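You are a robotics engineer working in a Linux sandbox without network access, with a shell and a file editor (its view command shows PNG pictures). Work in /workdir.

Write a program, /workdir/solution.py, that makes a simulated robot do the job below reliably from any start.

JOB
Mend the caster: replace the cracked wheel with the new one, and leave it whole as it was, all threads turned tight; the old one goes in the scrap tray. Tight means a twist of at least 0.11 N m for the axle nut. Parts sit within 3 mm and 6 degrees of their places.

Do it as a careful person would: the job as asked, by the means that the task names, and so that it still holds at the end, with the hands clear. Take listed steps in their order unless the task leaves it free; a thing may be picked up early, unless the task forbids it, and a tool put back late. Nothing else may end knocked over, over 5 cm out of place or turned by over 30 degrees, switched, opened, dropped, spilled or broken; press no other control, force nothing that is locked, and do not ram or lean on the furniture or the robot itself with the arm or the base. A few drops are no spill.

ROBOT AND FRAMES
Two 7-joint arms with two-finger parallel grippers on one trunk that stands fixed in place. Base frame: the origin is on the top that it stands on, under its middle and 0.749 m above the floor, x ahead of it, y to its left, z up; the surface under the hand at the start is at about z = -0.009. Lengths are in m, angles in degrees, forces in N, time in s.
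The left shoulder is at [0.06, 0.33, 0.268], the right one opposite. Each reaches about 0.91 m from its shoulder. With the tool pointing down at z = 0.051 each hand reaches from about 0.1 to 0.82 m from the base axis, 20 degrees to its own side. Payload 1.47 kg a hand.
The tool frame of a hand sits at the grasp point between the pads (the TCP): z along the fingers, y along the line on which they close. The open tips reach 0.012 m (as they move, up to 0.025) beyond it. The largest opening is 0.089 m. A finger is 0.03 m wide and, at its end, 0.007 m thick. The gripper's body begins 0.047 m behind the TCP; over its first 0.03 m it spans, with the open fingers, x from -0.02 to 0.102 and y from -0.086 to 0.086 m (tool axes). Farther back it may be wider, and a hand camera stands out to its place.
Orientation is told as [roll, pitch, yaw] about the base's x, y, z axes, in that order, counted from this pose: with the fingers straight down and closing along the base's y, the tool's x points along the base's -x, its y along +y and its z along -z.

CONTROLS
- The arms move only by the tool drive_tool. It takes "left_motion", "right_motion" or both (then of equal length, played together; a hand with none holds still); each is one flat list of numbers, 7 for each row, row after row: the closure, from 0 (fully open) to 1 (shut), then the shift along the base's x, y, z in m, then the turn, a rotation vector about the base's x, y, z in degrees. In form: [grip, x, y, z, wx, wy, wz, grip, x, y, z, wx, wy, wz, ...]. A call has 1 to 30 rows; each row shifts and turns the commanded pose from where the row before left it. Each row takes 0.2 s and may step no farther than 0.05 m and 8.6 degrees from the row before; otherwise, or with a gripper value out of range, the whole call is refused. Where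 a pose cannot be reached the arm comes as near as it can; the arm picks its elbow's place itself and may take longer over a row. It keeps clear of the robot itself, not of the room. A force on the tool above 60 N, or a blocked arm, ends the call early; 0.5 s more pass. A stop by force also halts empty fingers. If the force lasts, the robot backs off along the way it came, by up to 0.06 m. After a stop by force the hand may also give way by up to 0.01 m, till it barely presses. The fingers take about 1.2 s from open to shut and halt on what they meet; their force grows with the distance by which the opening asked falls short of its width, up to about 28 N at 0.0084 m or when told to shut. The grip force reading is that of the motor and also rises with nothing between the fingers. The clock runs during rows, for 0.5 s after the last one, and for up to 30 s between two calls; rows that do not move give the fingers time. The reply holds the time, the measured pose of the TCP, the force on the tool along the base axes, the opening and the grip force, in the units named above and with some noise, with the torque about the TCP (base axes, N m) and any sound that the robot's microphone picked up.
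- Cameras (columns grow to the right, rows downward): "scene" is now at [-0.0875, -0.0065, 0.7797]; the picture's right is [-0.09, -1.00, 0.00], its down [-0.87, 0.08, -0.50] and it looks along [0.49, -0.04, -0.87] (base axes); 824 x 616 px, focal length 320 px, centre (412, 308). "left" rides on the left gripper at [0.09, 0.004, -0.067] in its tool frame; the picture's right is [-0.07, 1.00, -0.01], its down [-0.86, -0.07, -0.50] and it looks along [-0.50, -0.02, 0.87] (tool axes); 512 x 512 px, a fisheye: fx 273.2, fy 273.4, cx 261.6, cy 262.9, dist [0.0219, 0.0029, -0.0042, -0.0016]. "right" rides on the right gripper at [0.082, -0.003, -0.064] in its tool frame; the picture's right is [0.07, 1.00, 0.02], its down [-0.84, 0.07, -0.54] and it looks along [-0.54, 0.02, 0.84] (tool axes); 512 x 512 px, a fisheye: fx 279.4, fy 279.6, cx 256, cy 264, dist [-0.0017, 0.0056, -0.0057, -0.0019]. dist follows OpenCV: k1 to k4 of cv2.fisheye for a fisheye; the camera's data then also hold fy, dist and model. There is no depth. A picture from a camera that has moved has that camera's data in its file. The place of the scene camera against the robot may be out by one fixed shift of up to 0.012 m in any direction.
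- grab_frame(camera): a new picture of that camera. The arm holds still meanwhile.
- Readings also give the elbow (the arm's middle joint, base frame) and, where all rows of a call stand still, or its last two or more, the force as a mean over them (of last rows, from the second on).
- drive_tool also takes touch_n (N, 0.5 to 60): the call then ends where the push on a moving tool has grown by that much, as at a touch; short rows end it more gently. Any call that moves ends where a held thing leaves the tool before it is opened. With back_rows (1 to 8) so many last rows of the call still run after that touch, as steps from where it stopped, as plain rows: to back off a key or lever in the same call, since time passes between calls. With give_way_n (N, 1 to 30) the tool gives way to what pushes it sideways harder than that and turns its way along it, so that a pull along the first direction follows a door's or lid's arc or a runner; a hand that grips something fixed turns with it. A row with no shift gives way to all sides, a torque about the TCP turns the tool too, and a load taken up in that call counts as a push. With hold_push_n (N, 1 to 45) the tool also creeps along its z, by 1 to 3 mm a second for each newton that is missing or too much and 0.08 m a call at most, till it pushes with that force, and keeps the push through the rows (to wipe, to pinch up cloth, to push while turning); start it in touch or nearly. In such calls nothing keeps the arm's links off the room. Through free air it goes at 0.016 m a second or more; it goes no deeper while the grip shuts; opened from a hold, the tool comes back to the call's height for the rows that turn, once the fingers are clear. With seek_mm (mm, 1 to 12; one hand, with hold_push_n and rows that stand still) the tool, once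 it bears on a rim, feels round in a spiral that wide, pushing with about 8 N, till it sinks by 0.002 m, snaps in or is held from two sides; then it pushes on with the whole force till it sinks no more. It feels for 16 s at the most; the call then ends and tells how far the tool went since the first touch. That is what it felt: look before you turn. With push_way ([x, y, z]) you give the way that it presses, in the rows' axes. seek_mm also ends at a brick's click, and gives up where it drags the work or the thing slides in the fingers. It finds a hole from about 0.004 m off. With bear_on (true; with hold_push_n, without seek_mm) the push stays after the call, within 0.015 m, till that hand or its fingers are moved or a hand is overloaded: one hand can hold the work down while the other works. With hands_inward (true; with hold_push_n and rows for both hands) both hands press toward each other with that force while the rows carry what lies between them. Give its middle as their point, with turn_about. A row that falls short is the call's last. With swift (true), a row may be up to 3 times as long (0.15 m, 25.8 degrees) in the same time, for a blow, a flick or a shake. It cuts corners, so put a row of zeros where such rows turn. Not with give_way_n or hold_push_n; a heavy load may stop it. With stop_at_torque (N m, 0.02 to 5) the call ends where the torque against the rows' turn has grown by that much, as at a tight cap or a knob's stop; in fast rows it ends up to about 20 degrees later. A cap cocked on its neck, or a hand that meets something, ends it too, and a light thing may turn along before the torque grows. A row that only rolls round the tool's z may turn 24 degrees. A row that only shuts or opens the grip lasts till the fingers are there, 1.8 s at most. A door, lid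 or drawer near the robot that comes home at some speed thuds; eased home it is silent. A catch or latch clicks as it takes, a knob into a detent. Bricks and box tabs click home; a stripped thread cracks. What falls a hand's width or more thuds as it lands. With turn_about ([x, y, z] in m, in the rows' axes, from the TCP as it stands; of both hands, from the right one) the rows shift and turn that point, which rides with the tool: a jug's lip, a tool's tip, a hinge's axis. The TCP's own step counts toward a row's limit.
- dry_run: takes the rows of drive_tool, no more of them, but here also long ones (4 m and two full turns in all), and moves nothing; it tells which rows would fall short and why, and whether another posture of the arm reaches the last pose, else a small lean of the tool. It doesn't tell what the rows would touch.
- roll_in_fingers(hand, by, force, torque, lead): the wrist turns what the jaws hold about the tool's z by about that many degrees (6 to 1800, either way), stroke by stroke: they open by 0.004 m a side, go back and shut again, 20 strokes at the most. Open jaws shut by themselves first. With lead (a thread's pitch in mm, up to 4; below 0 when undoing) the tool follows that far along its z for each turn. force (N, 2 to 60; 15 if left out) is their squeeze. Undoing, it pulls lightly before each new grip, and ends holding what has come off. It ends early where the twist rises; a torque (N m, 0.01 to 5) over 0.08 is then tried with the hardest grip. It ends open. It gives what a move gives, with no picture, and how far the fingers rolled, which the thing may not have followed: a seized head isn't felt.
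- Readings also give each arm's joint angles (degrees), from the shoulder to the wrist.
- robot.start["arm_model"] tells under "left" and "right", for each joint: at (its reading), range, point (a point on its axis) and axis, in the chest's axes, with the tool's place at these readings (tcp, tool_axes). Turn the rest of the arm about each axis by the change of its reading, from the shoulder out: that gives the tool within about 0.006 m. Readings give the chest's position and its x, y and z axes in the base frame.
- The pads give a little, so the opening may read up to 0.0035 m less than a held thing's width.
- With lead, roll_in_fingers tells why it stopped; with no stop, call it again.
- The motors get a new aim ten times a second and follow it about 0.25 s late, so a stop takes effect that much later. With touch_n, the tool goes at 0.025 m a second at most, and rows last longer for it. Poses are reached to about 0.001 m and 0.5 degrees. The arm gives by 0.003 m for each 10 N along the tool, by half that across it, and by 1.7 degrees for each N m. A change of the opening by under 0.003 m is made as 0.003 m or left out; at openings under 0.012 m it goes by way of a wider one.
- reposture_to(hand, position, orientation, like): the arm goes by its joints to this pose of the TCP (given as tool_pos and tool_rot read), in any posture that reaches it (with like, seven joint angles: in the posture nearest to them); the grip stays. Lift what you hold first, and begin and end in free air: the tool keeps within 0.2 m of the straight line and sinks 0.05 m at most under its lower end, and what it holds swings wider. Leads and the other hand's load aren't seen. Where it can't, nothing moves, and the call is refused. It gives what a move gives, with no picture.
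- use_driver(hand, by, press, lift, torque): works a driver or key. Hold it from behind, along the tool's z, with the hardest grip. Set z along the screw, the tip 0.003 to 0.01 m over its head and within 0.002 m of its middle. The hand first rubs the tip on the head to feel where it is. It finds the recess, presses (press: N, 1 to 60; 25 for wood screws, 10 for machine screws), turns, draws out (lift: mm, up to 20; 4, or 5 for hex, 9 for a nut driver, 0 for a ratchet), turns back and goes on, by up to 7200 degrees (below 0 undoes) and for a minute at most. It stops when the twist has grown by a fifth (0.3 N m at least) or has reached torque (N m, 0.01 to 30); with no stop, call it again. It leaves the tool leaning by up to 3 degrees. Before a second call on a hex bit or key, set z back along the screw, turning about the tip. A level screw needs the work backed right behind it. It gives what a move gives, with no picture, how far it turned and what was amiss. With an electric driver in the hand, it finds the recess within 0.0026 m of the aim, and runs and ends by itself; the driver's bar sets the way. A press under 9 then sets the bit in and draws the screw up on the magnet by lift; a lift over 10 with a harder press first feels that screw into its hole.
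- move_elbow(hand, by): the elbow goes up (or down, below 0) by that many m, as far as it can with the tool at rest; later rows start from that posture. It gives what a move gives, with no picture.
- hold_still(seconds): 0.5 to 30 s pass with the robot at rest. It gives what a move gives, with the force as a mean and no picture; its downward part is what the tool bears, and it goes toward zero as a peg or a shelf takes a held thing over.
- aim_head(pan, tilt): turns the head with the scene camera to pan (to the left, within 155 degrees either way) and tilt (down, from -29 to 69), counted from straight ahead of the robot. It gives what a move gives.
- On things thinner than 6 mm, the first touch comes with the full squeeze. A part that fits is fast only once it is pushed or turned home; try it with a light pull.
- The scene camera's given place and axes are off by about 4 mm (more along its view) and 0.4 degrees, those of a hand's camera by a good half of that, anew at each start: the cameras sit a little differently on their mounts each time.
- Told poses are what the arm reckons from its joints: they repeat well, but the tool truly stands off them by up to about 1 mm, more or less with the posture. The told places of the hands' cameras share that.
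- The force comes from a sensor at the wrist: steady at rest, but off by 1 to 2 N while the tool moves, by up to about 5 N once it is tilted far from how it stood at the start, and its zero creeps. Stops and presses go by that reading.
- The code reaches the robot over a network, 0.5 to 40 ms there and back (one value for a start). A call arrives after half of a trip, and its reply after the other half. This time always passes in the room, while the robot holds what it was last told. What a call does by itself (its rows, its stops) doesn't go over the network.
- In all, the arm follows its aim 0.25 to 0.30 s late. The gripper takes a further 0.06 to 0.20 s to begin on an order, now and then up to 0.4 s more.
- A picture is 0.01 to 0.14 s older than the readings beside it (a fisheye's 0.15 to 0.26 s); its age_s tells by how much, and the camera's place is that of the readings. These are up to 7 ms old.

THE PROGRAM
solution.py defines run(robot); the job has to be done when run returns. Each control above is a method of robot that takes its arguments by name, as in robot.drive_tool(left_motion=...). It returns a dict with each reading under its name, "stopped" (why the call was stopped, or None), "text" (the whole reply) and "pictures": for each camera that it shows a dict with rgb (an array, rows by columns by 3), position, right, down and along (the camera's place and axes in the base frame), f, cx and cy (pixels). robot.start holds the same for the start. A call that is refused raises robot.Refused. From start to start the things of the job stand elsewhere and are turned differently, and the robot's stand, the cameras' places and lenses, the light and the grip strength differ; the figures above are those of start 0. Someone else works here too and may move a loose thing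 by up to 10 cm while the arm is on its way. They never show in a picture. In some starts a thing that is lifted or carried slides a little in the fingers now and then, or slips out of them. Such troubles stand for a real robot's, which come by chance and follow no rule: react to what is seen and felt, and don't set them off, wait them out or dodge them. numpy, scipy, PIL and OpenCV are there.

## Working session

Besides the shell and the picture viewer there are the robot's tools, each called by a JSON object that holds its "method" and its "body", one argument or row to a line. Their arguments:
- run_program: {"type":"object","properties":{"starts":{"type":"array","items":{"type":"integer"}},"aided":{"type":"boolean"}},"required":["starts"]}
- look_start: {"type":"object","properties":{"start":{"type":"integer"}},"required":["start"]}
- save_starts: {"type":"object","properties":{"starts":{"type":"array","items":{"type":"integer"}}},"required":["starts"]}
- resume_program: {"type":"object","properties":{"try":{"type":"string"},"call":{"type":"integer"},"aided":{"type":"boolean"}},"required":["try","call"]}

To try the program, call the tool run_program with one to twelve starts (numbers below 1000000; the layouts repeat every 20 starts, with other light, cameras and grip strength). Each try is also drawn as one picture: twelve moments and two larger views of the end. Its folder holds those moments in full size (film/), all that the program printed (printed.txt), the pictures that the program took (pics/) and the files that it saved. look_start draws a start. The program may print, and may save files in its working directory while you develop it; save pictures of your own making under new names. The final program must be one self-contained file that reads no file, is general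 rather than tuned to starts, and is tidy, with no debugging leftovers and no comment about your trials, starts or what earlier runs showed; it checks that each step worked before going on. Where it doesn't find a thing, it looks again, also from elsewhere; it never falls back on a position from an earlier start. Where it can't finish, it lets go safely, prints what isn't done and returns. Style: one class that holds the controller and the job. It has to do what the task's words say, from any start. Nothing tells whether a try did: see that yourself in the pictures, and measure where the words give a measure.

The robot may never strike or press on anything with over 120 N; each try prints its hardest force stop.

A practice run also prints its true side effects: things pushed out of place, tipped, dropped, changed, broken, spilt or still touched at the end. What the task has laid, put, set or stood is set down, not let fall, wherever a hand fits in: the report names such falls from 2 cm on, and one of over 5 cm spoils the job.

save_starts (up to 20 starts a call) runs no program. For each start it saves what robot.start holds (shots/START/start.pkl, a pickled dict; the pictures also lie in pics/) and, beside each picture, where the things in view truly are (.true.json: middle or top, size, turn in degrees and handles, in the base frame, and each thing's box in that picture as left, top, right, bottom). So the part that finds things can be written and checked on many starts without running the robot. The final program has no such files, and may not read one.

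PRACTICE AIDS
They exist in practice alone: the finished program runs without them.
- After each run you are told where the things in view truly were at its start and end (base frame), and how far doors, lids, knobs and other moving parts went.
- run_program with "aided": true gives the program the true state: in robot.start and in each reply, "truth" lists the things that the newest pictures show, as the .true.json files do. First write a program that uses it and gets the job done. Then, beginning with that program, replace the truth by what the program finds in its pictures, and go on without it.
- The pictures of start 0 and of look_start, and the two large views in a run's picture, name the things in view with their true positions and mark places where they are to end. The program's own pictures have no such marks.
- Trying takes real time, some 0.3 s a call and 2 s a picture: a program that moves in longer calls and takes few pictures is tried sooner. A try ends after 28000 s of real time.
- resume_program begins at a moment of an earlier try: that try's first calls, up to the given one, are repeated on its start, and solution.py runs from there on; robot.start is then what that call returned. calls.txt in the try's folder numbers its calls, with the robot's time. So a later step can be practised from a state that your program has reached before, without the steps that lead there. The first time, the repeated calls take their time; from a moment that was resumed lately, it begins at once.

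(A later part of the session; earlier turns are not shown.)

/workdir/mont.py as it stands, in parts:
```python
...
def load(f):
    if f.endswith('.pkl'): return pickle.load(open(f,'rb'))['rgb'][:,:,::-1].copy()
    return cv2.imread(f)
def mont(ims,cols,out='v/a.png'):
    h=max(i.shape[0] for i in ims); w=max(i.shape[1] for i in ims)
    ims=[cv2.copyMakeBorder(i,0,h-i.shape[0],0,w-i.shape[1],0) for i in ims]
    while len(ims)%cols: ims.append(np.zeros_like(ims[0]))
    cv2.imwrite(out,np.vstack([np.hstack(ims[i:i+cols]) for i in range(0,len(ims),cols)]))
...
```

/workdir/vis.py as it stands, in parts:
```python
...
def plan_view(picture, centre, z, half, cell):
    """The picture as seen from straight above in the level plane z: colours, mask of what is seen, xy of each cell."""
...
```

```bash
cd /workdir && ls && cat core0.py && cat aided.py
```

```text
__pycache__
aided.py
core0.py
kin.py
mont.py
pics
runs
shots
solution.py
start0
t1.py
tr.py
v
vis.py
import pickle
import numpy as np, cv2
from scipy.spatial.transform import Rotation as Rot
R0 = np.diag([-1., 1., -1.])
def ori(yaw=0, pitch=0, roll=0):
    return Rot.from_euler('xyz', [roll, pitch, yaw], degrees=True).as_matrix() @ R0
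class B:
    def __init__(s, robot):
        s.r = robot; s.last = robot.start; s.n = 0
        s.grip = {h: 1 - robot.start[h + '_finger_gap'] / 0.089 for h in ('left', 'right')}
        s.grip = {h: float(np.clip(g, 0, 1)) for h, g in s.grip.items()}
    def pos(s, h): return np.array(s.last[h + '_tool_pos'])
    def rot(s, h): return Rot.from_euler('xyz', s.last[h + '_tool_rot'], degrees=True).as_matrix() @ R0
    def show(s, h, tag=''):
        L = s.last
        extra = [l.replace(' joints allow a turn about the tool', '') for l in L['text'].split('\n') if not l.startswith(('left_', 'right_', 'clock', 'chest', 'head','stopped','right joints','left joints'))]
        print(tag, 't', L['clock'], 'p', L[h + '_tool_pos'], 'r', L[h + '_tool_rot'], 'F', L[h + '_wrist_force'], 'M', L[h + '_moment'], 'gap', L[h + '_finger_gap'], L[h + '_grasp_force'], (L['stopped'] or '').replace('the force on the tool changed by as much as was asked','TOUCH').split('; the commanded')[0], extra)
    def move(s, h, p=None, R=None, gap=None, step=0.04, ang=8., **kw):
        if gap is not None: s.grip[h] = float(np.clip(1 - gap / 0.089, 0, 1))
        d = np.zeros(3) if p is None else np.array(p) - s.pos(h)
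        w = np.zeros(3) if R is None else Rot.from_matrix(R @ s.rot(h).T).as_rotvec(degrees=True)
        n = int(max(1, np.ceil(np.linalg.norm(d) / step), np.ceil(np.linalg.norm(w) / ang)))
        row = [s.grip[h]] + list(d / n) + list(w / n)
        while n > 0:
            k = min(n, 30); n -= k
            s.last = s.r.drive_tool(**{h + '_motion': [float(x) for x in row] * k}, **kw)
            if s.last['stopped']: break
        return s.last
    def rows(s, h, rows, **kw):
        s.last = s.r.drive_tool(**{h + '_motion': [float(x) for r in rows for x in r]}, **kw)
        s.grip[h] = float(rows[-1][0])
        return s.last
    def pic(s, cam, name):
        r = s.r.grab_frame(camera=cam)
        p = dict(r['pictures'][cam]); p['truth'] = r.get('truth')
        p['read'] = {k: v for k, v in s.last.items() if k not in ('pictures', 'text', 'truth')}
        pickle.dump(p, open(name + '.pkl', 'wb'))
        return p
    def truth(s):
        return {t['name']: t for t in s.last.get('truth', [])}
def tip(g): return float(np.interp(g,[0,.017,.027,.04,.055,.07,.089],[.0239,.0248,.0247,.0237,.0218,.0184,.012]))
def tr(p,keys=('axle','bear','washer','guard','wheel')):
    for t in p['truth']:
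        if any(k in t['name'] for k in keys): print('   T',t['name'],t['centre'],t['size'],t['yaw'],t['tilt'],t['foot_top_z'])
SH={'left':np.array([.06,.33]),'right':np.array([.06,-.33])}
SIDE={'left':1,'right':-1}
def wrap(a): return (a+180)%360-180
def az(h,p): d=np.array(p[:2])-SH[h]; return np.degrees(np.arctan2(d[1],d[0]))
def upright(h,p,yaw):
    a=az(h,p); r=np.linalg.norm(np.array(p[:2])-SH[h])-0.076; z=p[2]+0.247-0.268
    l1,a1=np.hypot(.0525,.293),np.arctan2(.0525,.293); l2,a2=np.hypot(.0775,.3425),np.arctan2(-.0775,.3425)
    d=np.hypot(r,z); bend=np.arccos(np.clip((d*d-l1*l1-l2*l2)/(2*l1*l2),-1,1))
    q2=np.degrees(np.arctan2(r,z)-np.arctan2(l2*np.sin(bend),l1+l2*np.cos(bend))-a1); q4=np.degrees(bend+a1-a2)
    return [float(v) for v in (-SIDE[h]*a,q2,0,q4,0,180-q2-q4,SIDE[h]*wrap(yaw-a-180))]
def repost(b,h,a,r,z,phi=0):
    p=[*(SH[h]+r*np.array([np.cos(np.radians(a)),np.sin(np.radians(a))])),z]; yaw=wrap(a+180+phi)
    b.last=b.r.reposture_to(hand=h,position=[float(v) for v in p],orientation=[0,0,float(yaw)],like=upright(h,p,yaw))
    print(b.last['clock'],b.last[h+'_joint angles'],np.round(upright(h,p,yaw)),b.last['stopped'])
import sys
class Lost(Exception): pass
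def run(robot):
    out=sys.stdout; sys.stdout=open('log.txt','w',buffering=1)
    try: job(robot); msg='done'
    except Lost as e: msg='lost %s'%e
    sys.stdout=out; print(msg)
def job(robot):
    b = B(robot); h='left'
    for hh in SH:
        d=b.pos(hh)[:2]-SH[hh]; b.move(hh,[*(SH[hh]+d/np.linalg.norm(d)*0.34),0.43])
    repost(b,'right',-120,0.48,0.45); repost(b,'left',-20,0.36,0.45)
    b.last=robot.aim_head(pan=0,tilt=64)
    p=b.pic('scene','s0'); T={t['name']:t for t in list(robot.start.get('truth') or [])+p['truth']}
    T['scrap tray']=dict(T['scrap'],centre=T['scrap']['top'])
    C=np.array(T['cracked wheel']['centre'][:2]); zt=T['new wheel']['foot_top_z'][0]; k=T['cracked wheel']['size'][0]/0.12
    TEST=abs(C[0]-0.264)<.001 and abs(C[1]+.085)<.001 or abs(C[0]-0.307)<.001
    def clear(q):
        d=[np.linalg.norm(q)-.09,np.linalg.norm(q-SH['right'])-.12,np.linalg.norm(q-C-[.07,0])-.06,0.5-q[0]]
        for n,t in T.items():
            if 'centre' not in t: continue
            a=np.radians(t['yaw']); v=q-t['centre'][:2]; v=np.abs([v@[np.cos(a),np.sin(a)],v@[-np.sin(a),np.cos(a)]])-np.array(t['size'][:2])/2
            d.append(np.linalg.norm(np.maximum(v,0))-(.06 if 'leaf' in n else 0.02 if 'cracked' in n else 0))
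        return min(d)
    cand=[np.array([x,y]) for x in np.arange(0.0,.5,.01) for y in np.arange(-.3,.55,.01) if .28<np.hypot(x-.06,y-.33)<.62]
    cand=sorted([q for q in cand if clear(q)>.05],key=lambda q:np.linalg.norm(q-C)); spots=[]
    for q in cand:
        if all(np.linalg.norm(q-s)>(.075 if i==0 else .055) for i,s in enumerate(spots)): spots.append(q)
    spots=dict(zip(['guard','cap','nut','washer','spacer','bearing'],spots)); print(spots)
    n=[0]
    def pic(name,keys=None,cam='left'):
        n[0]+=1; p=b.pic(cam,'%02d_%s'%(n[0],name)); print('pic',n[0],name); tr(p,keys or [name.split('_')[0]]); return p
    def chk():
        s=b.last['stopped'] or ''
        if 'out of reach' in b.last['text'] or (s and 'as much as' not in s):
            b.show(h,'TROUBLE'); ks=('axle','bear','k washer','guard','wheel')
            pic('trouble',ks); b.last=robot.hold_still(seconds=3); b.show(h); b.move(h,b.pos(h)+[0,0,.08]); pic('trouble',ks); b.move(h,b.pos(h)+[0,0,.08]); pic('trouble',ks); pic('trouble',ks,'scene'); raise Lost(s)
    def go(xy=None,z=None,yaw=None,step=.035,**kw):
        p=b.pos(h); q=p.copy()
        if xy is not None: q[:2]=xy
        if z is not None: q[2]=z
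        w=np.zeros(3)
        if yaw is not None:
            r=b.last[h+'_tool_rot']; phi0=b.last[h+'_joint angles'][6]; da=az(h,q)-az(h,p)
            w[2]=wrap(phi0+yaw-r[2]-da)-phi0+da
        m=int(max(1,np.ceil(np.linalg.norm(q-p)/step),np.ceil(abs(w[2])/8)))
        row=[b.grip[h],*((q-p)/m),*(w/m)]
        while m>0:
            b.rows(h,[row]*min(m,30),**kw); m-=30; chk()
            if b.last['stopped']: return True
        return False
    def settle(xy,tol=.0004):
        for i in range(8):
            e=xy-b.pos(h)[:2]
            if np.linalg.norm(e)<tol: break
            b.rows(h,[[b.grip[h],*(e*.7),0,0,0,0]])
        print('  settle',i,np.round(e*1000,1))
    def gap(g): b.move(h,gap=g)
    Y0=az(h,C)+180; HI=zt+.165
    gap(.04); go(C,HI+.01,Y0+90); pic('cap_over')
    A=C.copy()
    for y in (Y0+90,Y0):
        go(A,zt+.111*k+tip(.019),y); gap(0); b.show(h,'capgrip'); u=b.rot(h)[:2,1]; A=A+u*(u@(b.pos(h)[:2]-A)); gap(.04)
    print('axis',A)
    #        dia, foot, grip height above the foot
    P=dict(cap=(.0192,.108,.002),nut=(.0185,.096,.001),washer=(.026,.0913,.0005),spacer=(.0175,.0825,.001),guard=(.054,.0705,.002),bearing=(.026,.0635,.0085),wheel=(.0375,.039,.022))
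    held={}; where={}
    def yawat(q):
        return Y0 if q[0]>.2 else az(h,q)+180+60
    def insert(name,test=False):
        d,f,g=P[name]; off=held[name]
        go(A,ztop+off+.004,Y0); settle(A); pic(name+'_over')
        if test:
            for o in (.0006,.001,.0014,.0018,.0024,.003,.004):
                u=b.rot(h)[:2,1]; settle(A+u*o,.00025)
                s=go(z=ztop+off-.007,step=.001,touch_n=3); b.show(h,'  TEST %s %.1f depth %.1f'%(name,o*1000,(ztop+off-b.pos(h)[2])*1000))
                go(z=ztop+off+.004,step=.003)
                if s: break
            settle(A)
        s=go(z=ztop+off-.006,step=.001,touch_n=3); b.show(h,'enter '+name)
        if s:
            b.rows(h,[[1,0,0,0,0,0,0]]*5,hold_push_n=6,seek_mm=4); b.show(h,'SEEK'); pic(name+'_seek')
        s=go(z=zt+f*k+off-.003,step=.0015,touch_n=4); b.show(h,'seat %s above by %.1f'%(name,(b.pos(h)[2]-off-zt-f*k)*1000))
    for name in ['cap','nut','washer','spacer','guard','bearing','wheel']:
        d,f,g=P[name]
        gap(d*k+.016); go(A,HI,Y0); go(A,zt+f*k+g+tip(d*k),step=.015); settle(A); pic(name+'_on'); gap(0); b.show(h,'grip '+name)
        held[name]=b.pos(h)[2]-zt-f*k
        if name=='nut':
            for i in range(3):
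                b.last=robot.roll_in_fingers(hand=h,by=-1800,lead=-1.5,force=25); b.show(h,'roll')
                if b.last['stopped']: break
            b.grip[h]=1; pic('nut_off')
            gap(.03); pic('nut_free'); go(A,zt+.104*k+.001+tip(.017),Y0); settle(A); p=pic('nut_free')
            gap(0); b.show(h,'regrip'); pic('nut_regrip'); held[name]=.001+tip(.017)
        go(z=b.pos(h)[2]+.012,step=.003); go(z=max(HI,zt+.13+held[name]),step=.008); b.show(h,'up'); pic(name+'_held')
        if name=='wheel':
            p=pic('tray',cam='scene'); t={t['name']:t for t in p['truth']}.get('scrap',T['scrap']); q=np.array(t['top'][:2]); zf=zt+.004
        else: q=spots[name]; zf=zt
        go(q,None,yawat(q),step=.025); pic(name+'_carried'); go(q,zf+held[name]+.008,step=.025)
        go(z=zf+held[name]-.004,step=.001,touch_n=2); b.show(h,'down %.1f'%((b.pos(h)[2]-zf-held[name])*1000)); where[name]=b.pos(h)
        gap(d*k+.016); go(z=zf+.055+(.03 if name=='wheel' else 0)); pic(name+'_down'); go(z=HI)
        if name=='cap':
            gap(0); go(A,HI,Y0); go(z=zt+.1175*k+.03); go(z=zt+.1175*k+.018,step=.001,touch_n=2); ztop=b.pos(h)[2]-tip(0); print('ztop',ztop,(ztop-zt)/k); go(z=HI)
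    def find(name,cam):
        p=pic(name.replace(' ','')+'_find',[name],cam); t=[t for t in p['truth'] if name in t['name'] and 'rest' not in t['name'] and t['foot_top_z'][0]<zt+.02]
        return (np.array(t[0]['centre'][:2]),t[0]['yaw']) if t else (None,None)
    W,_=find('new wheel','scene')
    if W is None: W=np.array(T['new wheel']['centre'][:2])
    for it in range(3):
        p0=b.pos(h); yw=None
        for phi in (0,30,-30,60,90,-60,120,150,-90,168,-120,-150):
            dy=az(h,W)-az(h,p0)+phi-b.last[h+'_joint angles'][6]
            r=robot.dry_run(left_motion=[float(v) for v in (.4,*(W-p0[:2]),0,0,0,dy,.4,0,0,zt+.04-p0[2],0,0,0)])['text']; print(phi,r[:150])
            if 'every' in r: yw=az(h,W)+180+phi; break
        if yw is None: raise Lost('wheel out of reach')
        go(W,None,yw); W2,_=find('new wheel','left')
        if W2 is None or np.linalg.norm(W2-W)<.004: break
        W=W2
    go(W,zt+.08); find('new wheel','left')
    go(W,zt+.022*k+tip(.0375),step=.004,touch_n=4); settle(W); gap(0); b.show(h,'new wheel'); held['wheel']=b.pos(h)[2]-zt; pic('wheel_grip')
    go(z=zt+.13+held['wheel'],step=.02); pic('wheel_held'); go(A,None,Y0,step=.025)
    for name in ['wheel','bearing','guard','spacer','washer','nut','cap']:
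        d,f,g=P[name]
        if name!='wheel':
            q=where[name][:2]; gap(d*k+.016); go(q,HI,yawat(q)); find(name,'left'); go(q,zt+.055); q2,ty=find(name,'left'); y=yawat(q)
            if q2 is not None and np.linalg.norm(q2-q)>.003: print('MOVED',q,q2); q=q2; go(z=HI); go(q); go(z=zt+.055)
            if name=='nut' and ty is not None: y+=(ty+30-y+30)%60-30
            go(q,where[name][2]+.004,y,step=.01); settle(q); go(z=where[name][2]+.0003,step=.001,touch_n=2); gap(0); b.show(h,'pick '+name); held[name]=b.pos(h)[2]-zt
            go(z=zt+.13+held[name],step=.025); pic(name+'_held'); go(A,None,Y0,step=.025)
        if name=='cap':
            go(A,ztop+held[name]+.004); settle(A); pic('cap_over')
            for i in range(22):
                b.rows(h,[[1,0,0,-.001,0,0,0]]); b.show(h,'cap above %.1f'%((b.pos(h)[2]-held[name]-zt-f*k)*1000))
                if b.last[h+'_wrist_force'][2]>20: break
        else: insert(name,TEST)
        if name=='nut':
            for i in range(3):
                b.last=robot.roll_in_fingers(hand=h,by=1800,lead=1.5,force=25,torque=.18); b.show(h,'roll'); pic('nut_roll')
                if b.last['stopped']: break
            gap(0); b.show(h,'check')
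            for i in range(6):
                b.rows(h,[[1,0,0,0,0,0,-1.5]]); b.show(h,'twist')
                if abs(b.last[h+'_moment'][2])>.22: break
        gap(d*k+.016); pic(name+'_back'); go(z=HI); pic(name+'_back2')
```

```bash
cd /workdir && cat vis.py && cat t1.py && cat mont.py && cat tr.py && cat kin.py && ls runs/010_start0 runs/008_start0
```

```text
import cv2
import numpy as np
from scipy import ndimage


def project(picture, points):
    """Pixel columns and rows of base-frame points, and whether the camera sees them."""
    rays = points - picture["position"]
    x, y, z = (rays @ np.asarray(picture[axis]) for axis in ("right", "down", "along"))
    off_axis = np.maximum(np.hypot(x, y), 1e-9)
    angle = np.arctan2(off_axis, z)
    if picture.get("model") == "fisheye":
        scale = angle * np.polyval([*picture["dist"][::-1], 1], angle ** 2) / off_axis
    else:
        scale = 1 / np.maximum(z, 1e-6)
    cols = picture["cx"] + picture["f"] * scale * x
    rows = picture["cy"] + picture.get("fy", picture["f"]) * scale * y
    height, width = picture["rgb"].shape[:2]
    seen = (angle < 1.02) & (cols > 1) & (cols < width - 2) & (rows > 1) & (rows < height - 2)
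    return cols, rows, seen


def plan_view(picture, centre, z, half, cell):
    """The picture as seen from straight above in the level plane z: colours, mask of what is seen, xy of each cell."""
    steps = np.arange(-round(half / cell), round(half / cell) + 1) * cell
    grid = np.stack(np.meshgrid(centre[0] + steps, centre[1] + steps, [z], indexing="ij"), axis=-1)[:, :, 0]
    cols, rows, seen = project(picture, grid)
    colours = cv2.remap(picture["rgb"].astype(np.float32), cols.astype(np.float32), rows.astype(np.float32),
                        cv2.INTER_LINEAR, borderMode=cv2.BORDER_REPLICATE)
    return colours, seen, grid[..., :2]


def ring_mean(values, inner, outer):
    """Mean of the values over a ring round each cell; the radii are in cells."""
    steps = np.arange(-int(outer) - 1, int(outer) + 2)
    radius = np.hypot(*np.meshgrid(steps, steps))
    kernel = ((radius >= inner) & (radius <= outer)).astype(np.float32)
    return cv2.filter2D(values.astype(np.float32), -1, kernel / kernel.sum(), borderType=cv2.BORDER_CONSTANT)


def peak(score, grid):
    index = np.unravel_index(np.argmax(score), score.shape)
    return grid[index].copy(), float(score[index])

def ramp(v,a,b): return np.clip((v-a)/(b-a),0,1)

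def find_caster(p,zt):
    cell=.002
    c,seen,grid=plan_view(p,(.25,0),zt+.078,.55,cell); r,g,b=np.moveaxis(c,-1,0)
    red=ramp((r-np.maximum(g,b))/(r+20),.25,.6)*seen
    dark=ramp(c.max(-1)/np.median(c.max(-1)[seen]),.75,.45)*seen*(1-red)
    return peak(ring_mean(red,.012/cell,.027/cell)*ring_mean(dark,.029/cell,.055/cell),grid)
def find_wheel(p,zt):
    cell=.002
    c,seen,grid=plan_view(p,(.25,0),zt+.028,.6,cell); r,g,b=np.moveaxis(c,-1,0)
    blue=ramp((b-r)/(b+20),.25,.45)*seen
    s=ring_mean(blue,0,.046/cell)-ring_mean(blue,.048/cell,.07/cell)
    q,v=peak(s,grid); s[np.linalg.norm(grid-q,axis=-1)<.08]=0
    return q,v,s.max()
def find_tray(p,zt):
    cell=.002
    c,seen,grid=plan_view(p,(.25,0),zt+.034,.6,cell); r,g,b=np.moveaxis(c,-1,0)
    y=(np.minimum(r,g)-b)*seen
    q,v=peak(ring_mean(y,0,.07/cell),grid)
    d=np.linalg.norm(grid-q,axis=-1)
    ch=cv2.GaussianBlur(c,(0,0),1); ch=np.concatenate([ch/(ch.sum(-1,keepdims=True)+30),y[...,None]/v*.15],-1)
    a=np.median(ch[d<.07],0); t=np.median(ch[(d>.14)&(d<.2)&seen],0)
    m=((ch-(a+t)/2)@(a-t)>0)&(np.linalg.norm(ch-a,axis=-1)<np.linalg.norm(a-t))&(d<.17)
    m=ndimage.binary_opening(ndimage.binary_fill_holes(ndimage.binary_closing(m,iterations=2)),iterations=3)
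    lab,n=ndimage.label(m); m=lab==lab[d<.002].max()
    (cx,cy),(w,h),ang=cv2.minAreaRect((grid[m]*1000).astype(np.float32))
    return np.array([cx,cy])/1000,round(w),round(h),round(v),round(float(np.median(y[(d>.14)&(d<.2)])))
from vis import *; from tr import *; import glob,pickle
np.set_printoptions(precision=0,suppress=True)
for f in sorted(glob.glob('runs/008*/s0.pkl')+glob.glob('runs/009*/s0.pkl')):
    p=pickle.load(open(f,'rb')); T={t['name']:t for t in p['truth']}
    q,s=find_caster(p,-.006); w,ws,w2=find_wheel(p,-.006); t=find_tray(p,-.006)
    print(f[9:-7],(q-T['cracked wheel']['centre'][:2])*1000,'%.2f'%s,(w-T['new wheel']['centre'][:2])*1000,'%.2f %.2f'%(ws,w2),(t[0]-T['scrap']['top'][:2])*1000,t[1:],T['scrap']['size'][0])
import sys,pickle,cv2,numpy as np,glob
def load(f):
    if f.endswith('.pkl'): return pickle.load(open(f,'rb'))['rgb'][:,:,::-1].copy()
    return cv2.imread(f)
def mont(ims,cols,out='v/a.png'):
    h=max(i.shape[0] for i in ims); w=max(i.shape[1] for i in ims)
    ims=[cv2.copyMakeBorder(i,0,h-i.shape[0],0,w-i.shape[1],0) for i in ims]
    while len(ims)%cols: ims.append(np.zeros_like(ims[0]))
    cv2.imwrite(out,np.vstack([np.hstack(ims[i:i+cols]) for i in range(0,len(ims),cols)]))
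if __name__=='__main__':
    cols=int(sys.argv[1]); sc=float(sys.argv[2])
    ims=[]
    for f in sys.argv[3:]:
        im=load(f)
        if im.shape[0]==512: im=im[::-1,::-1]
        im=cv2.resize(im,None,fx=sc,fy=sc,interpolation=cv2.INTER_CUBIC if sc>1 else cv2.INTER_AREA)
        cv2.putText(im,f.split('/')[-1][:-4],(5,18),0,0.6,(0,255,0),1); ims.append(im)
    mont(ims,cols)
import json,glob,pickle
def truth(s):
    T={}
    for f in sorted(glob.glob(f'shots/{s}/pics/*.true.json')):
        for t in json.load(open(f))['things']: T[t['name']]=t
    return T
def start(s): return pickle.load(open(f'shots/{s}/start.pkl','rb'))
import numpy as np
from scipy.spatial.transform import Rotation as Rot
class Arm:
    def __init__(s,m,chest=np.array([0,0,0.268])):
        s.at=np.array(m['at']); s.rng=np.array(m['range']); s.pt=np.array(m['point'])+chest; s.ax=np.array(m['axis']); s.ax/=np.linalg.norm(s.ax,axis=1)[:,None]
        s.tcp=np.array(m['tcp'])+chest; s.R=np.array(m['tool_axes']).T
    def fk(s,q):
        R=np.eye(3); t=np.zeros(3); P=[];A=[]
        Rs=Rot.from_rotvec(s.ax*np.radians(np.array(q)-s.at)[:,None]).as_matrix()
        for i in range(7):
            P.append(R@s.pt[i]+t); A.append(R@s.ax[i])
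            t=t+R@(s.pt[i]-Rs[i]@s.pt[i]); R=R@Rs[i]
        return R@s.tcp+t,R@s.R,np.array(P),np.array(A)
runs/008_start0:
c0.pkl
c1.pkl
c2.pkl
calls.txt
film
film.png
l0.pkl
pics
printed.txt
s0.pkl
s1.pkl
s2.pkl
solution.py

runs/010_start0:
01_cap_over.pkl
02_cap_on.pkl
03_cap_held.pkl
04_cap_carried.pkl
05_cap_down.pkl
06_nut_on.pkl
07_nut_off.pkl
08_nut_free.pkl
09_nut_free.pkl
10_nut_regrip.pkl
11_nut_held.pkl
12_nut_carried.pkl
13_nut_down.pkl
14_washer_on.pkl
15_washer_held.pkl
16_washer_carried.pkl
17_washer_down.pkl
18_spacer_on.pkl
19_spacer_held.pkl
20_spacer_carried.pkl
21_spacer_down.pkl
22_guard_on.pkl
23_guard_held.pkl
24_guard_carried.pkl
25_guard_down.pkl
26_bearing_on.pkl
27_bearing_held.pkl
28_bearing_carried.pkl
29_bearing_down.pkl
30_wheel_on.pkl
31_wheel_held.pkl
32_tray.pkl
33_wheel_carried.pkl
34_wheel_down.pkl
35_newwheel_find.pkl
36_newwheel_find.pkl
37_newwheel_find.pkl
38_wheel_grip.pkl
39_wheel_held.pkl
40_wheel_over.pkl
41_wheel_back.pkl
42_wheel_back2.pkl
43_bearing_find.pkl
44_bearing_find.pkl
45_bearing_held.pkl
46_bearing_over.pkl
47_bearing_back.pkl
48_bearing_back2.pkl
49_guard_find.pkl
50_guard_find.pkl
51_guard_held.pkl
52_guard_over.pkl
53_guard_back.pkl
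54_guard_back2.pkl
55_spacer_find.pkl
56_spacer_find.pkl
57_spacer_held.pkl
58_spacer_over.pkl
59_spacer_back.pkl
60_spacer_back2.pkl
61_washer_find.pkl
62_washer_find.pkl
63_washer_held.pkl
64_washer_over.pkl
65_washer_back.pkl
66_washer_back2.pkl
67_nut_find.pkl
68_nut_find.pkl
69_nut_held.pkl
70_nut_over.pkl
71_nut_roll.pkl
72_nut_roll.pkl
73_nut_back.pkl
74_nut_back2.pkl
75_cap_find.pkl
76_cap_find.pkl
77_cap_held.pkl
78_cap_over.pkl
79_cap_back.pkl
80_cap_back2.pkl
calls.txt
film
film.png
log.txt
pics
printed.txt
s0.pkl
solution.py
```

```bash
cd /workdir && R=runs/010_start0; python3 mont.py 4 0.8 $R/01_cap_over.pkl $R/05_cap_down.pkl $R/13_nut_down.pkl $R/17_washer_down.pkl $R/21_spacer_down.pkl $R/25_guard_down.pkl $R/29_bearing_down.pkl $R/43_bearing_find.pkl $R/36_newwheel_find.pkl $R/37_newwheel_find.pkl $R/58_spacer_over.pkl $R/40_wheel_over.pkl; cp v/a.png v/b.png;  python3 mont.py 1 1.3 $R/32_tray.pkl
```

```text
(no output)
```

View /workdir/v/b.png

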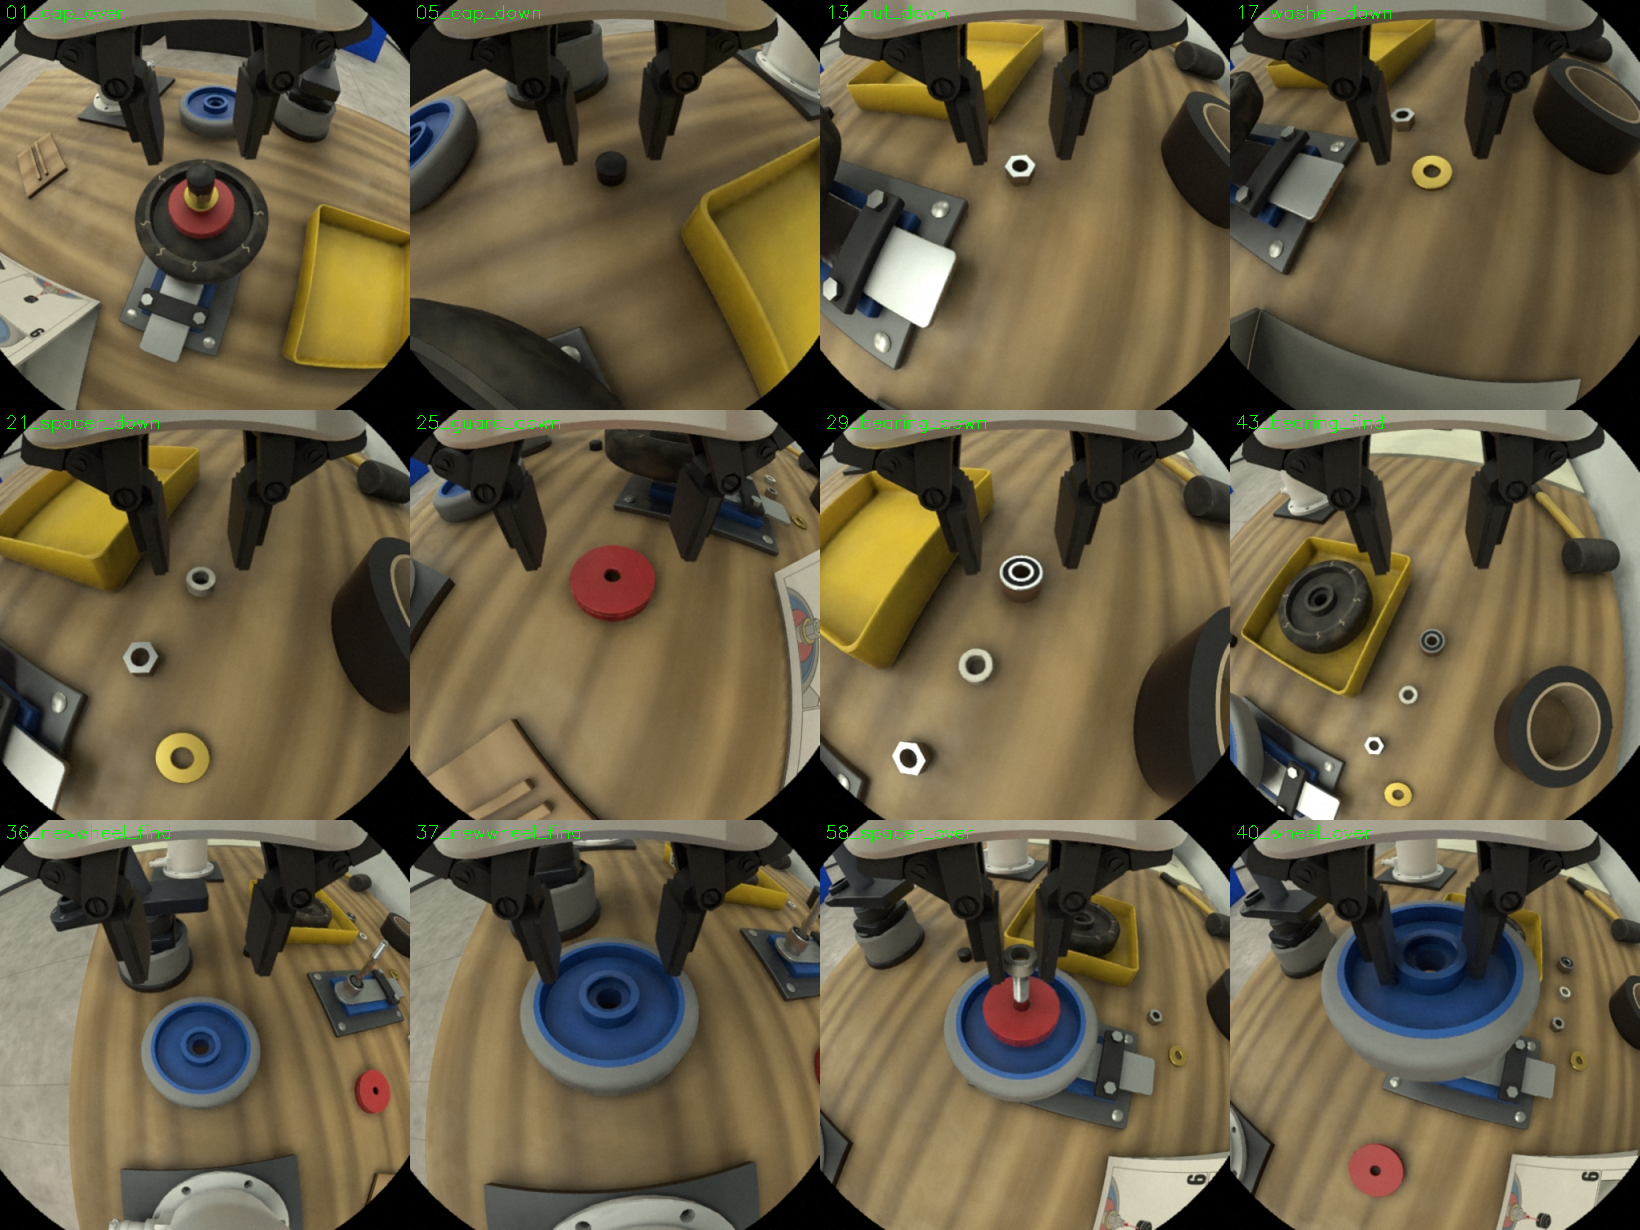

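View /workdir/v/a.png

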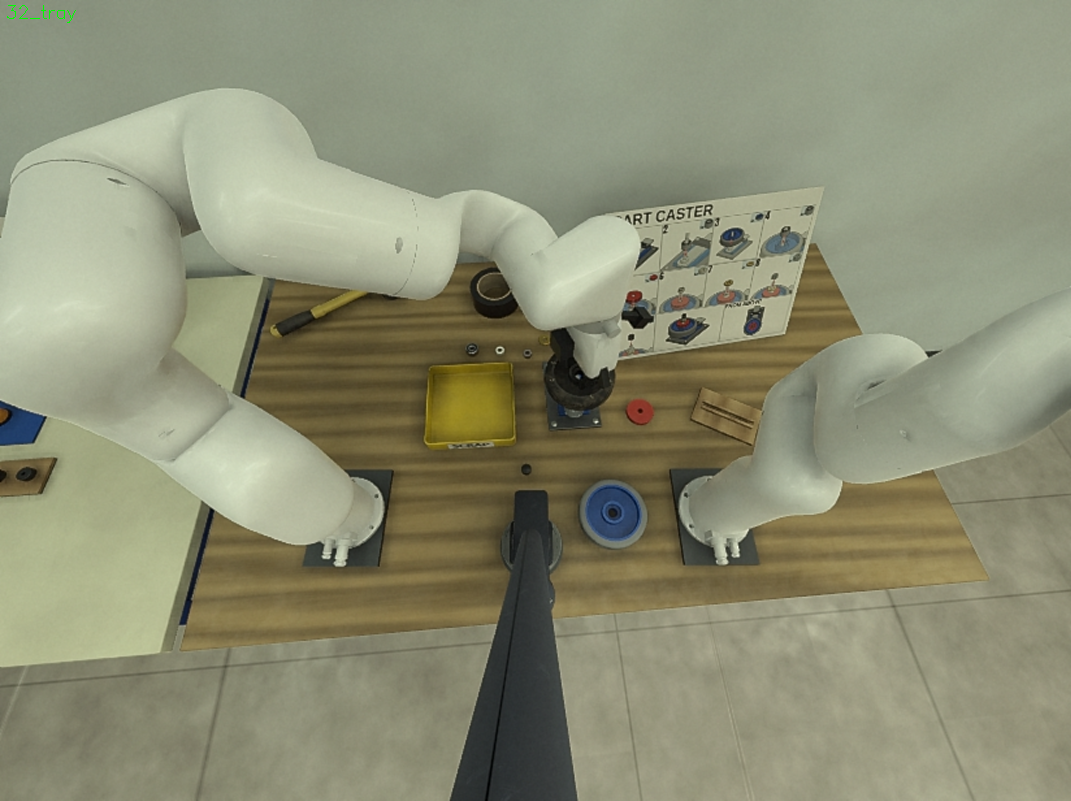

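```bash
cd /workdir && cat > t2.py <<'E'
from vis import *; import glob,pickle
from mont import mont
def edge_field(c,sigma,floor):
    c=cv2.GaussianBlur(np.sqrt(c+4),(0,0),sigma)
    gx,gy=np.gradient(c,axis=(0,1)); g=(gx+1j*gy)*sigma
    return (g*g).sum(-1)/((abs(g)**2).sum(-1)+floor**2)
ims=[]
names={'cap':'cap','nut':'nut','washer':'k washer','spacer':'spacer','guard':'guard','bearing':'bearing','newwheel':'new wheel'}
for s in (0,3,15):
  for n,key in names.items():
    fs=sorted(glob.glob(f'runs/010_start{s}/*_{n}_down.pkl')+glob.glob(f'runs/010_start{s}/*_{n}_find.pkl')[-1:])[:1]
    for f in fs:
        p=pickle.load(open(f,'rb')); tp=np.array(p['read']['left_tool_pos'])
        t=[t for t in p['truth'] if key in t['name']]
        if not t: continue
        t=min(t,key=lambda t:np.linalg.norm(t['centre'][:2]-tp[:2]))
        half=t['size'][0]*.75; cell=half/110
        c,seen,grid=plan_view(p,t['centre'],t['foot_top_z'][1],half,cell)
        print(f,t['name'],t['size'],np.round(tp[2]-t['foot_top_z'][1],3))
        ims.append(c[...,::-1].astype(np.uint8).copy())
mont(ims,7)
E
python3 t2.py; cat runs/010_start0/log.txt | grep -v '^   T\|^pic\|settle\|TEST' | cut -c1-200 | sed -n '1,200p' | grep -i 'grip\|pick\|seat\|down\|ztop'
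```

```text
runs/010_start0/05_cap_down.pkl axle cap [0.019, 0.019, 0.016] 0.041
runs/010_start0/13_nut_down.pkl axle nut [0.016, 0.019, 0.011] 0.046
runs/010_start0/17_washer_down.pkl thick washer [0.027, 0.026, 0.004] 0.051
runs/010_start0/21_spacer_down.pkl axle spacer [0.018, 0.018, 0.009] 0.047
runs/010_start0/25_guard_down.pkl thread guard [0.054, 0.054, 0.012] 0.044
runs/010_start0/29_bearing_down.pkl wheel bearing [0.027, 0.026, 0.016] 0.04
runs/010_start0/35_newwheel_find.pkl new wheel [0.121, 0.121, 0.031] 0.134
runs/010_start3/05_cap_down.pkl axle cap [0.019, 0.019, 0.015] 0.04
runs/010_start3/13_nut_down.pkl axle nut [0.016, 0.019, 0.01] 0.044
runs/010_start3/17_washer_down.pkl thick washer [0.027, 0.025, 0.004] 0.051
runs/010_start3/21_spacer_down.pkl axle spacer [0.018, 0.017, 0.009] 0.047
runs/010_start3/25_guard_down.pkl thread guard [0.053, 0.053, 0.011] 0.043
runs/010_start3/29_bearing_down.pkl wheel bearing [0.027, 0.025, 0.015] 0.04
runs/010_start3/35_newwheel_find.pkl new wheel [0.119, 0.119, 0.03] 0.134
runs/010_start15/05_cap_down.pkl axle cap [0.019, 0.019, 0.015] 0.04
runs/010_start15/13_nut_down.pkl axle nut [0.016, 0.019, 0.011] 0.045
runs/010_start15/17_washer_down.pkl thick washer [0.027, 0.026, 0.004] 0.052
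runs/010_start15/21_spacer_down.pkl axle spacer [0.018, 0.017, 0.009] 0.047
runs/010_start15/25_guard_down.pkl thread guard [0.054, 0.054, 0.012] 0.044
runs/010_start15/29_bearing_down.pkl wheel bearing [0.027, 0.026, 0.015] 0.04
runs/010_start15/35_newwheel_find.pkl new wheel [0.12, 0.12, 0.031] 0.135
capgrip t 20.3 p [0.2629, -0.0851, 0.1269] r [-0.1, 0.0, -153.6] F [-0.8, 2.1, 0.6] M [0.08, 0.02, -0.02] gap 0.0194 28.1  []
capgrip t 26.0 p [0.2626, -0.0842, 0.1279] r [0.0, -0.2, 116.2] F [-2.2, -0.6, 0.2] M [-0.04, 0.0, 0.0] gap 0.0194 27.9  []
grip cap t 31.9 p [0.2633, -0.0852, 0.1264] r [-0.1, -0.2, 116.2] F [0.4, 0.5, 0.4] M [0.0, -0.07, 0.02] gap 0.0194 28.2  []
down -0.8 t 41.1 p [0.14, 0.0104, 0.0167] r [0.0, 0.0, 163.9] F [-0.3, -0.2, 0.8] M [0.02, -0.04, -0.01] gap 0.0194 27.7 stopped in row 10 (left hand): TOUCH []
ztop 0.1089 0.11692561983471074
grip nut t 63.7 p [0.2633, -0.0853, 0.1129] r [-0.1, -0.1, 116.4] F [-0.3, -0.1, 0.2] M [0.02, -0.09, 0.05] gap 0.0175 28.4  []
regrip t 241.5 p [0.263, -0.085, 0.1217] r [-0.1, -0.3, 116.3] F [-3.0, -1.6, -0.6] M [0.03, -0.08, -0.01] gap 0.0186 28.4  []
down 0.4 t 250.6 p [0.4, 0.0087, 0.0172] r [-0.5, -0.1, 115.9] F [-0.6, -0.1, -0.1] M [0.01, -0.08, 0.0] gap 0.0186 27.7 stopped in row 10 (left hand): TOUCH []
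grip washer t 265.4 p [0.2636, -0.0856, 0.1076] r [-0.3, -0.1, 116.4] F [-0.4, 0.2, -0.3] M [-0.02, -0.05, 0.0] gap 0.027 28.2  []
down 0.2 t 274.8 p [0.4405, -0.0303, 0.0157] r [-0.2, -0.1, 115.9] F [-0.3, 0.0, 0.2] M [0.01, -0.05, 0.0] gap 0.027 28.2 stopped in row 11 (left hand): TOUCH []
grip spacer t 286.0 p [0.2633, -0.0851, 0.0997] r [-0.2, -0.1, 116.2] F [-0.7, -0.1, -0.4] M [0.01, -0.08, 0.0] gap 0.0182 27.7  []
down -0.0 t 296.1 p [0.4093, 0.0689, 0.0165] r [-0.2, -0.1, 116.2] F [0.1, 0.2, 0.1] M [-0.02, 0.02, 0.0] gap 0.0182 27.7 stopped in row 11 (left hand): TOUCH []
grip guard t 307.6 p [0.2631, -0.0853, 0.0858] r [-0.3, 0.0, 116.4] F [-0.3, 0.3, -0.2] M [-0.03, -0.02, 0.0] gap 0.054 27.1  []
down -0.7 t 317.5 p [0.2597, -0.2209, 0.014] r [-0.2, 0.0, 116.4] F [0.0, -0.2, 0.2] M [0.05, 0.01, -0.01] gap 0.054 27.4 stopped in row 12 (left hand): TOUCH []
grip bearing t 332.8 p [0.2634, -0.0846, 0.0884] r [-0.2, 0.0, 116.4] F [-0.4, -0.4, -0.3] M [0.0, 0.0, -0.01] gap 0.027 28.2  []
down -0.2 t 343.2 p [0.4102, 0.1292, 0.0242] r [-0.1, 0.0, 116.4] F [-0.1, 0.3, 0.1] M [-0.02, 0.03, 0.0] gap 0.027 27.7 stopped in row 11 (left hand): TOUCH []
grip wheel t 359.2 p [0.2627, -0.0852, 0.0765] r [-0.3, 0.0, 115.9] F [-0.2, 0.3, -0.4] M [-0.03, 0.01, 0.0] gap 0.0395 27.7  []
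down -0.3 t 369.7 p [0.2724, 0.121, 0.0409] r [-0.3, 0.0, 115.9] F [0.1, -0.2, -3.3] M [0.04, 0.04, 0.0] gap 0.0395 27.2 stopped in row 11 (left hand): TOUCH []
seat wheel above by 0.5 t 462.5 p [0.2629, -0.0858, 0.0773] r [0.0, -0.1, 116.0] F [-0.2, -0.1, -3.1] M [0.01, -0.01, -0.01] gap 0.038 28.1 stopped in row 21 (left hand): TOUCH []
seat bearing above by -0.2 t 519.7 p [0.263, -0.0855, 0.0885] r [-0.3, 0.1, 116.4] F [0.0, 0.3, -0.6] M [-0.03, -0.01, 0.01] gap 0.0262 27.8 stopped in row 4 (left hand): TOUCH []
seat guard above by 14.2 t 610.1 p [0.2624, -0.0855, 0.0999] r [-0.3, -0.1, 116.0] F [-0.2, -0.2, -0.6] M [0.06, 0.01, 0.01] gap 0.054 26.8 stopped in row 20 (left hand): TOUCH []
seat spacer above by 0.0 t 653.6 p [0.263, -0.0856, 0.1005] r [-0.2, 0.0, 116.2] F [-0.4, 0.2, -0.3] M [0.0, -0.02, 0.0] gap 0.0182 27.9 stopped in row 22 (left hand): TOUCH []
seat washer above by 0.5 t 701.9 p [0.2635, -0.0857, 0.1086] r [-0.2, 0.0, 116.3] F [0.5, -1.0, -0.8] M [-0.07, 0.0, 0.01] gap 0.027 27.8 stopped in row 15 (left hand): TOUCH []
seat nut above by 6.3 t 755.1 p [0.2631, -0.0851, 0.1208] r [-0.3, -0.1, 115.9] F [0.6, -0.2, -0.7] M [-0.01, 0.04, 0.0] gap 0.0163 28.1 stopped in row 8 (left hand): TOUCH []
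```

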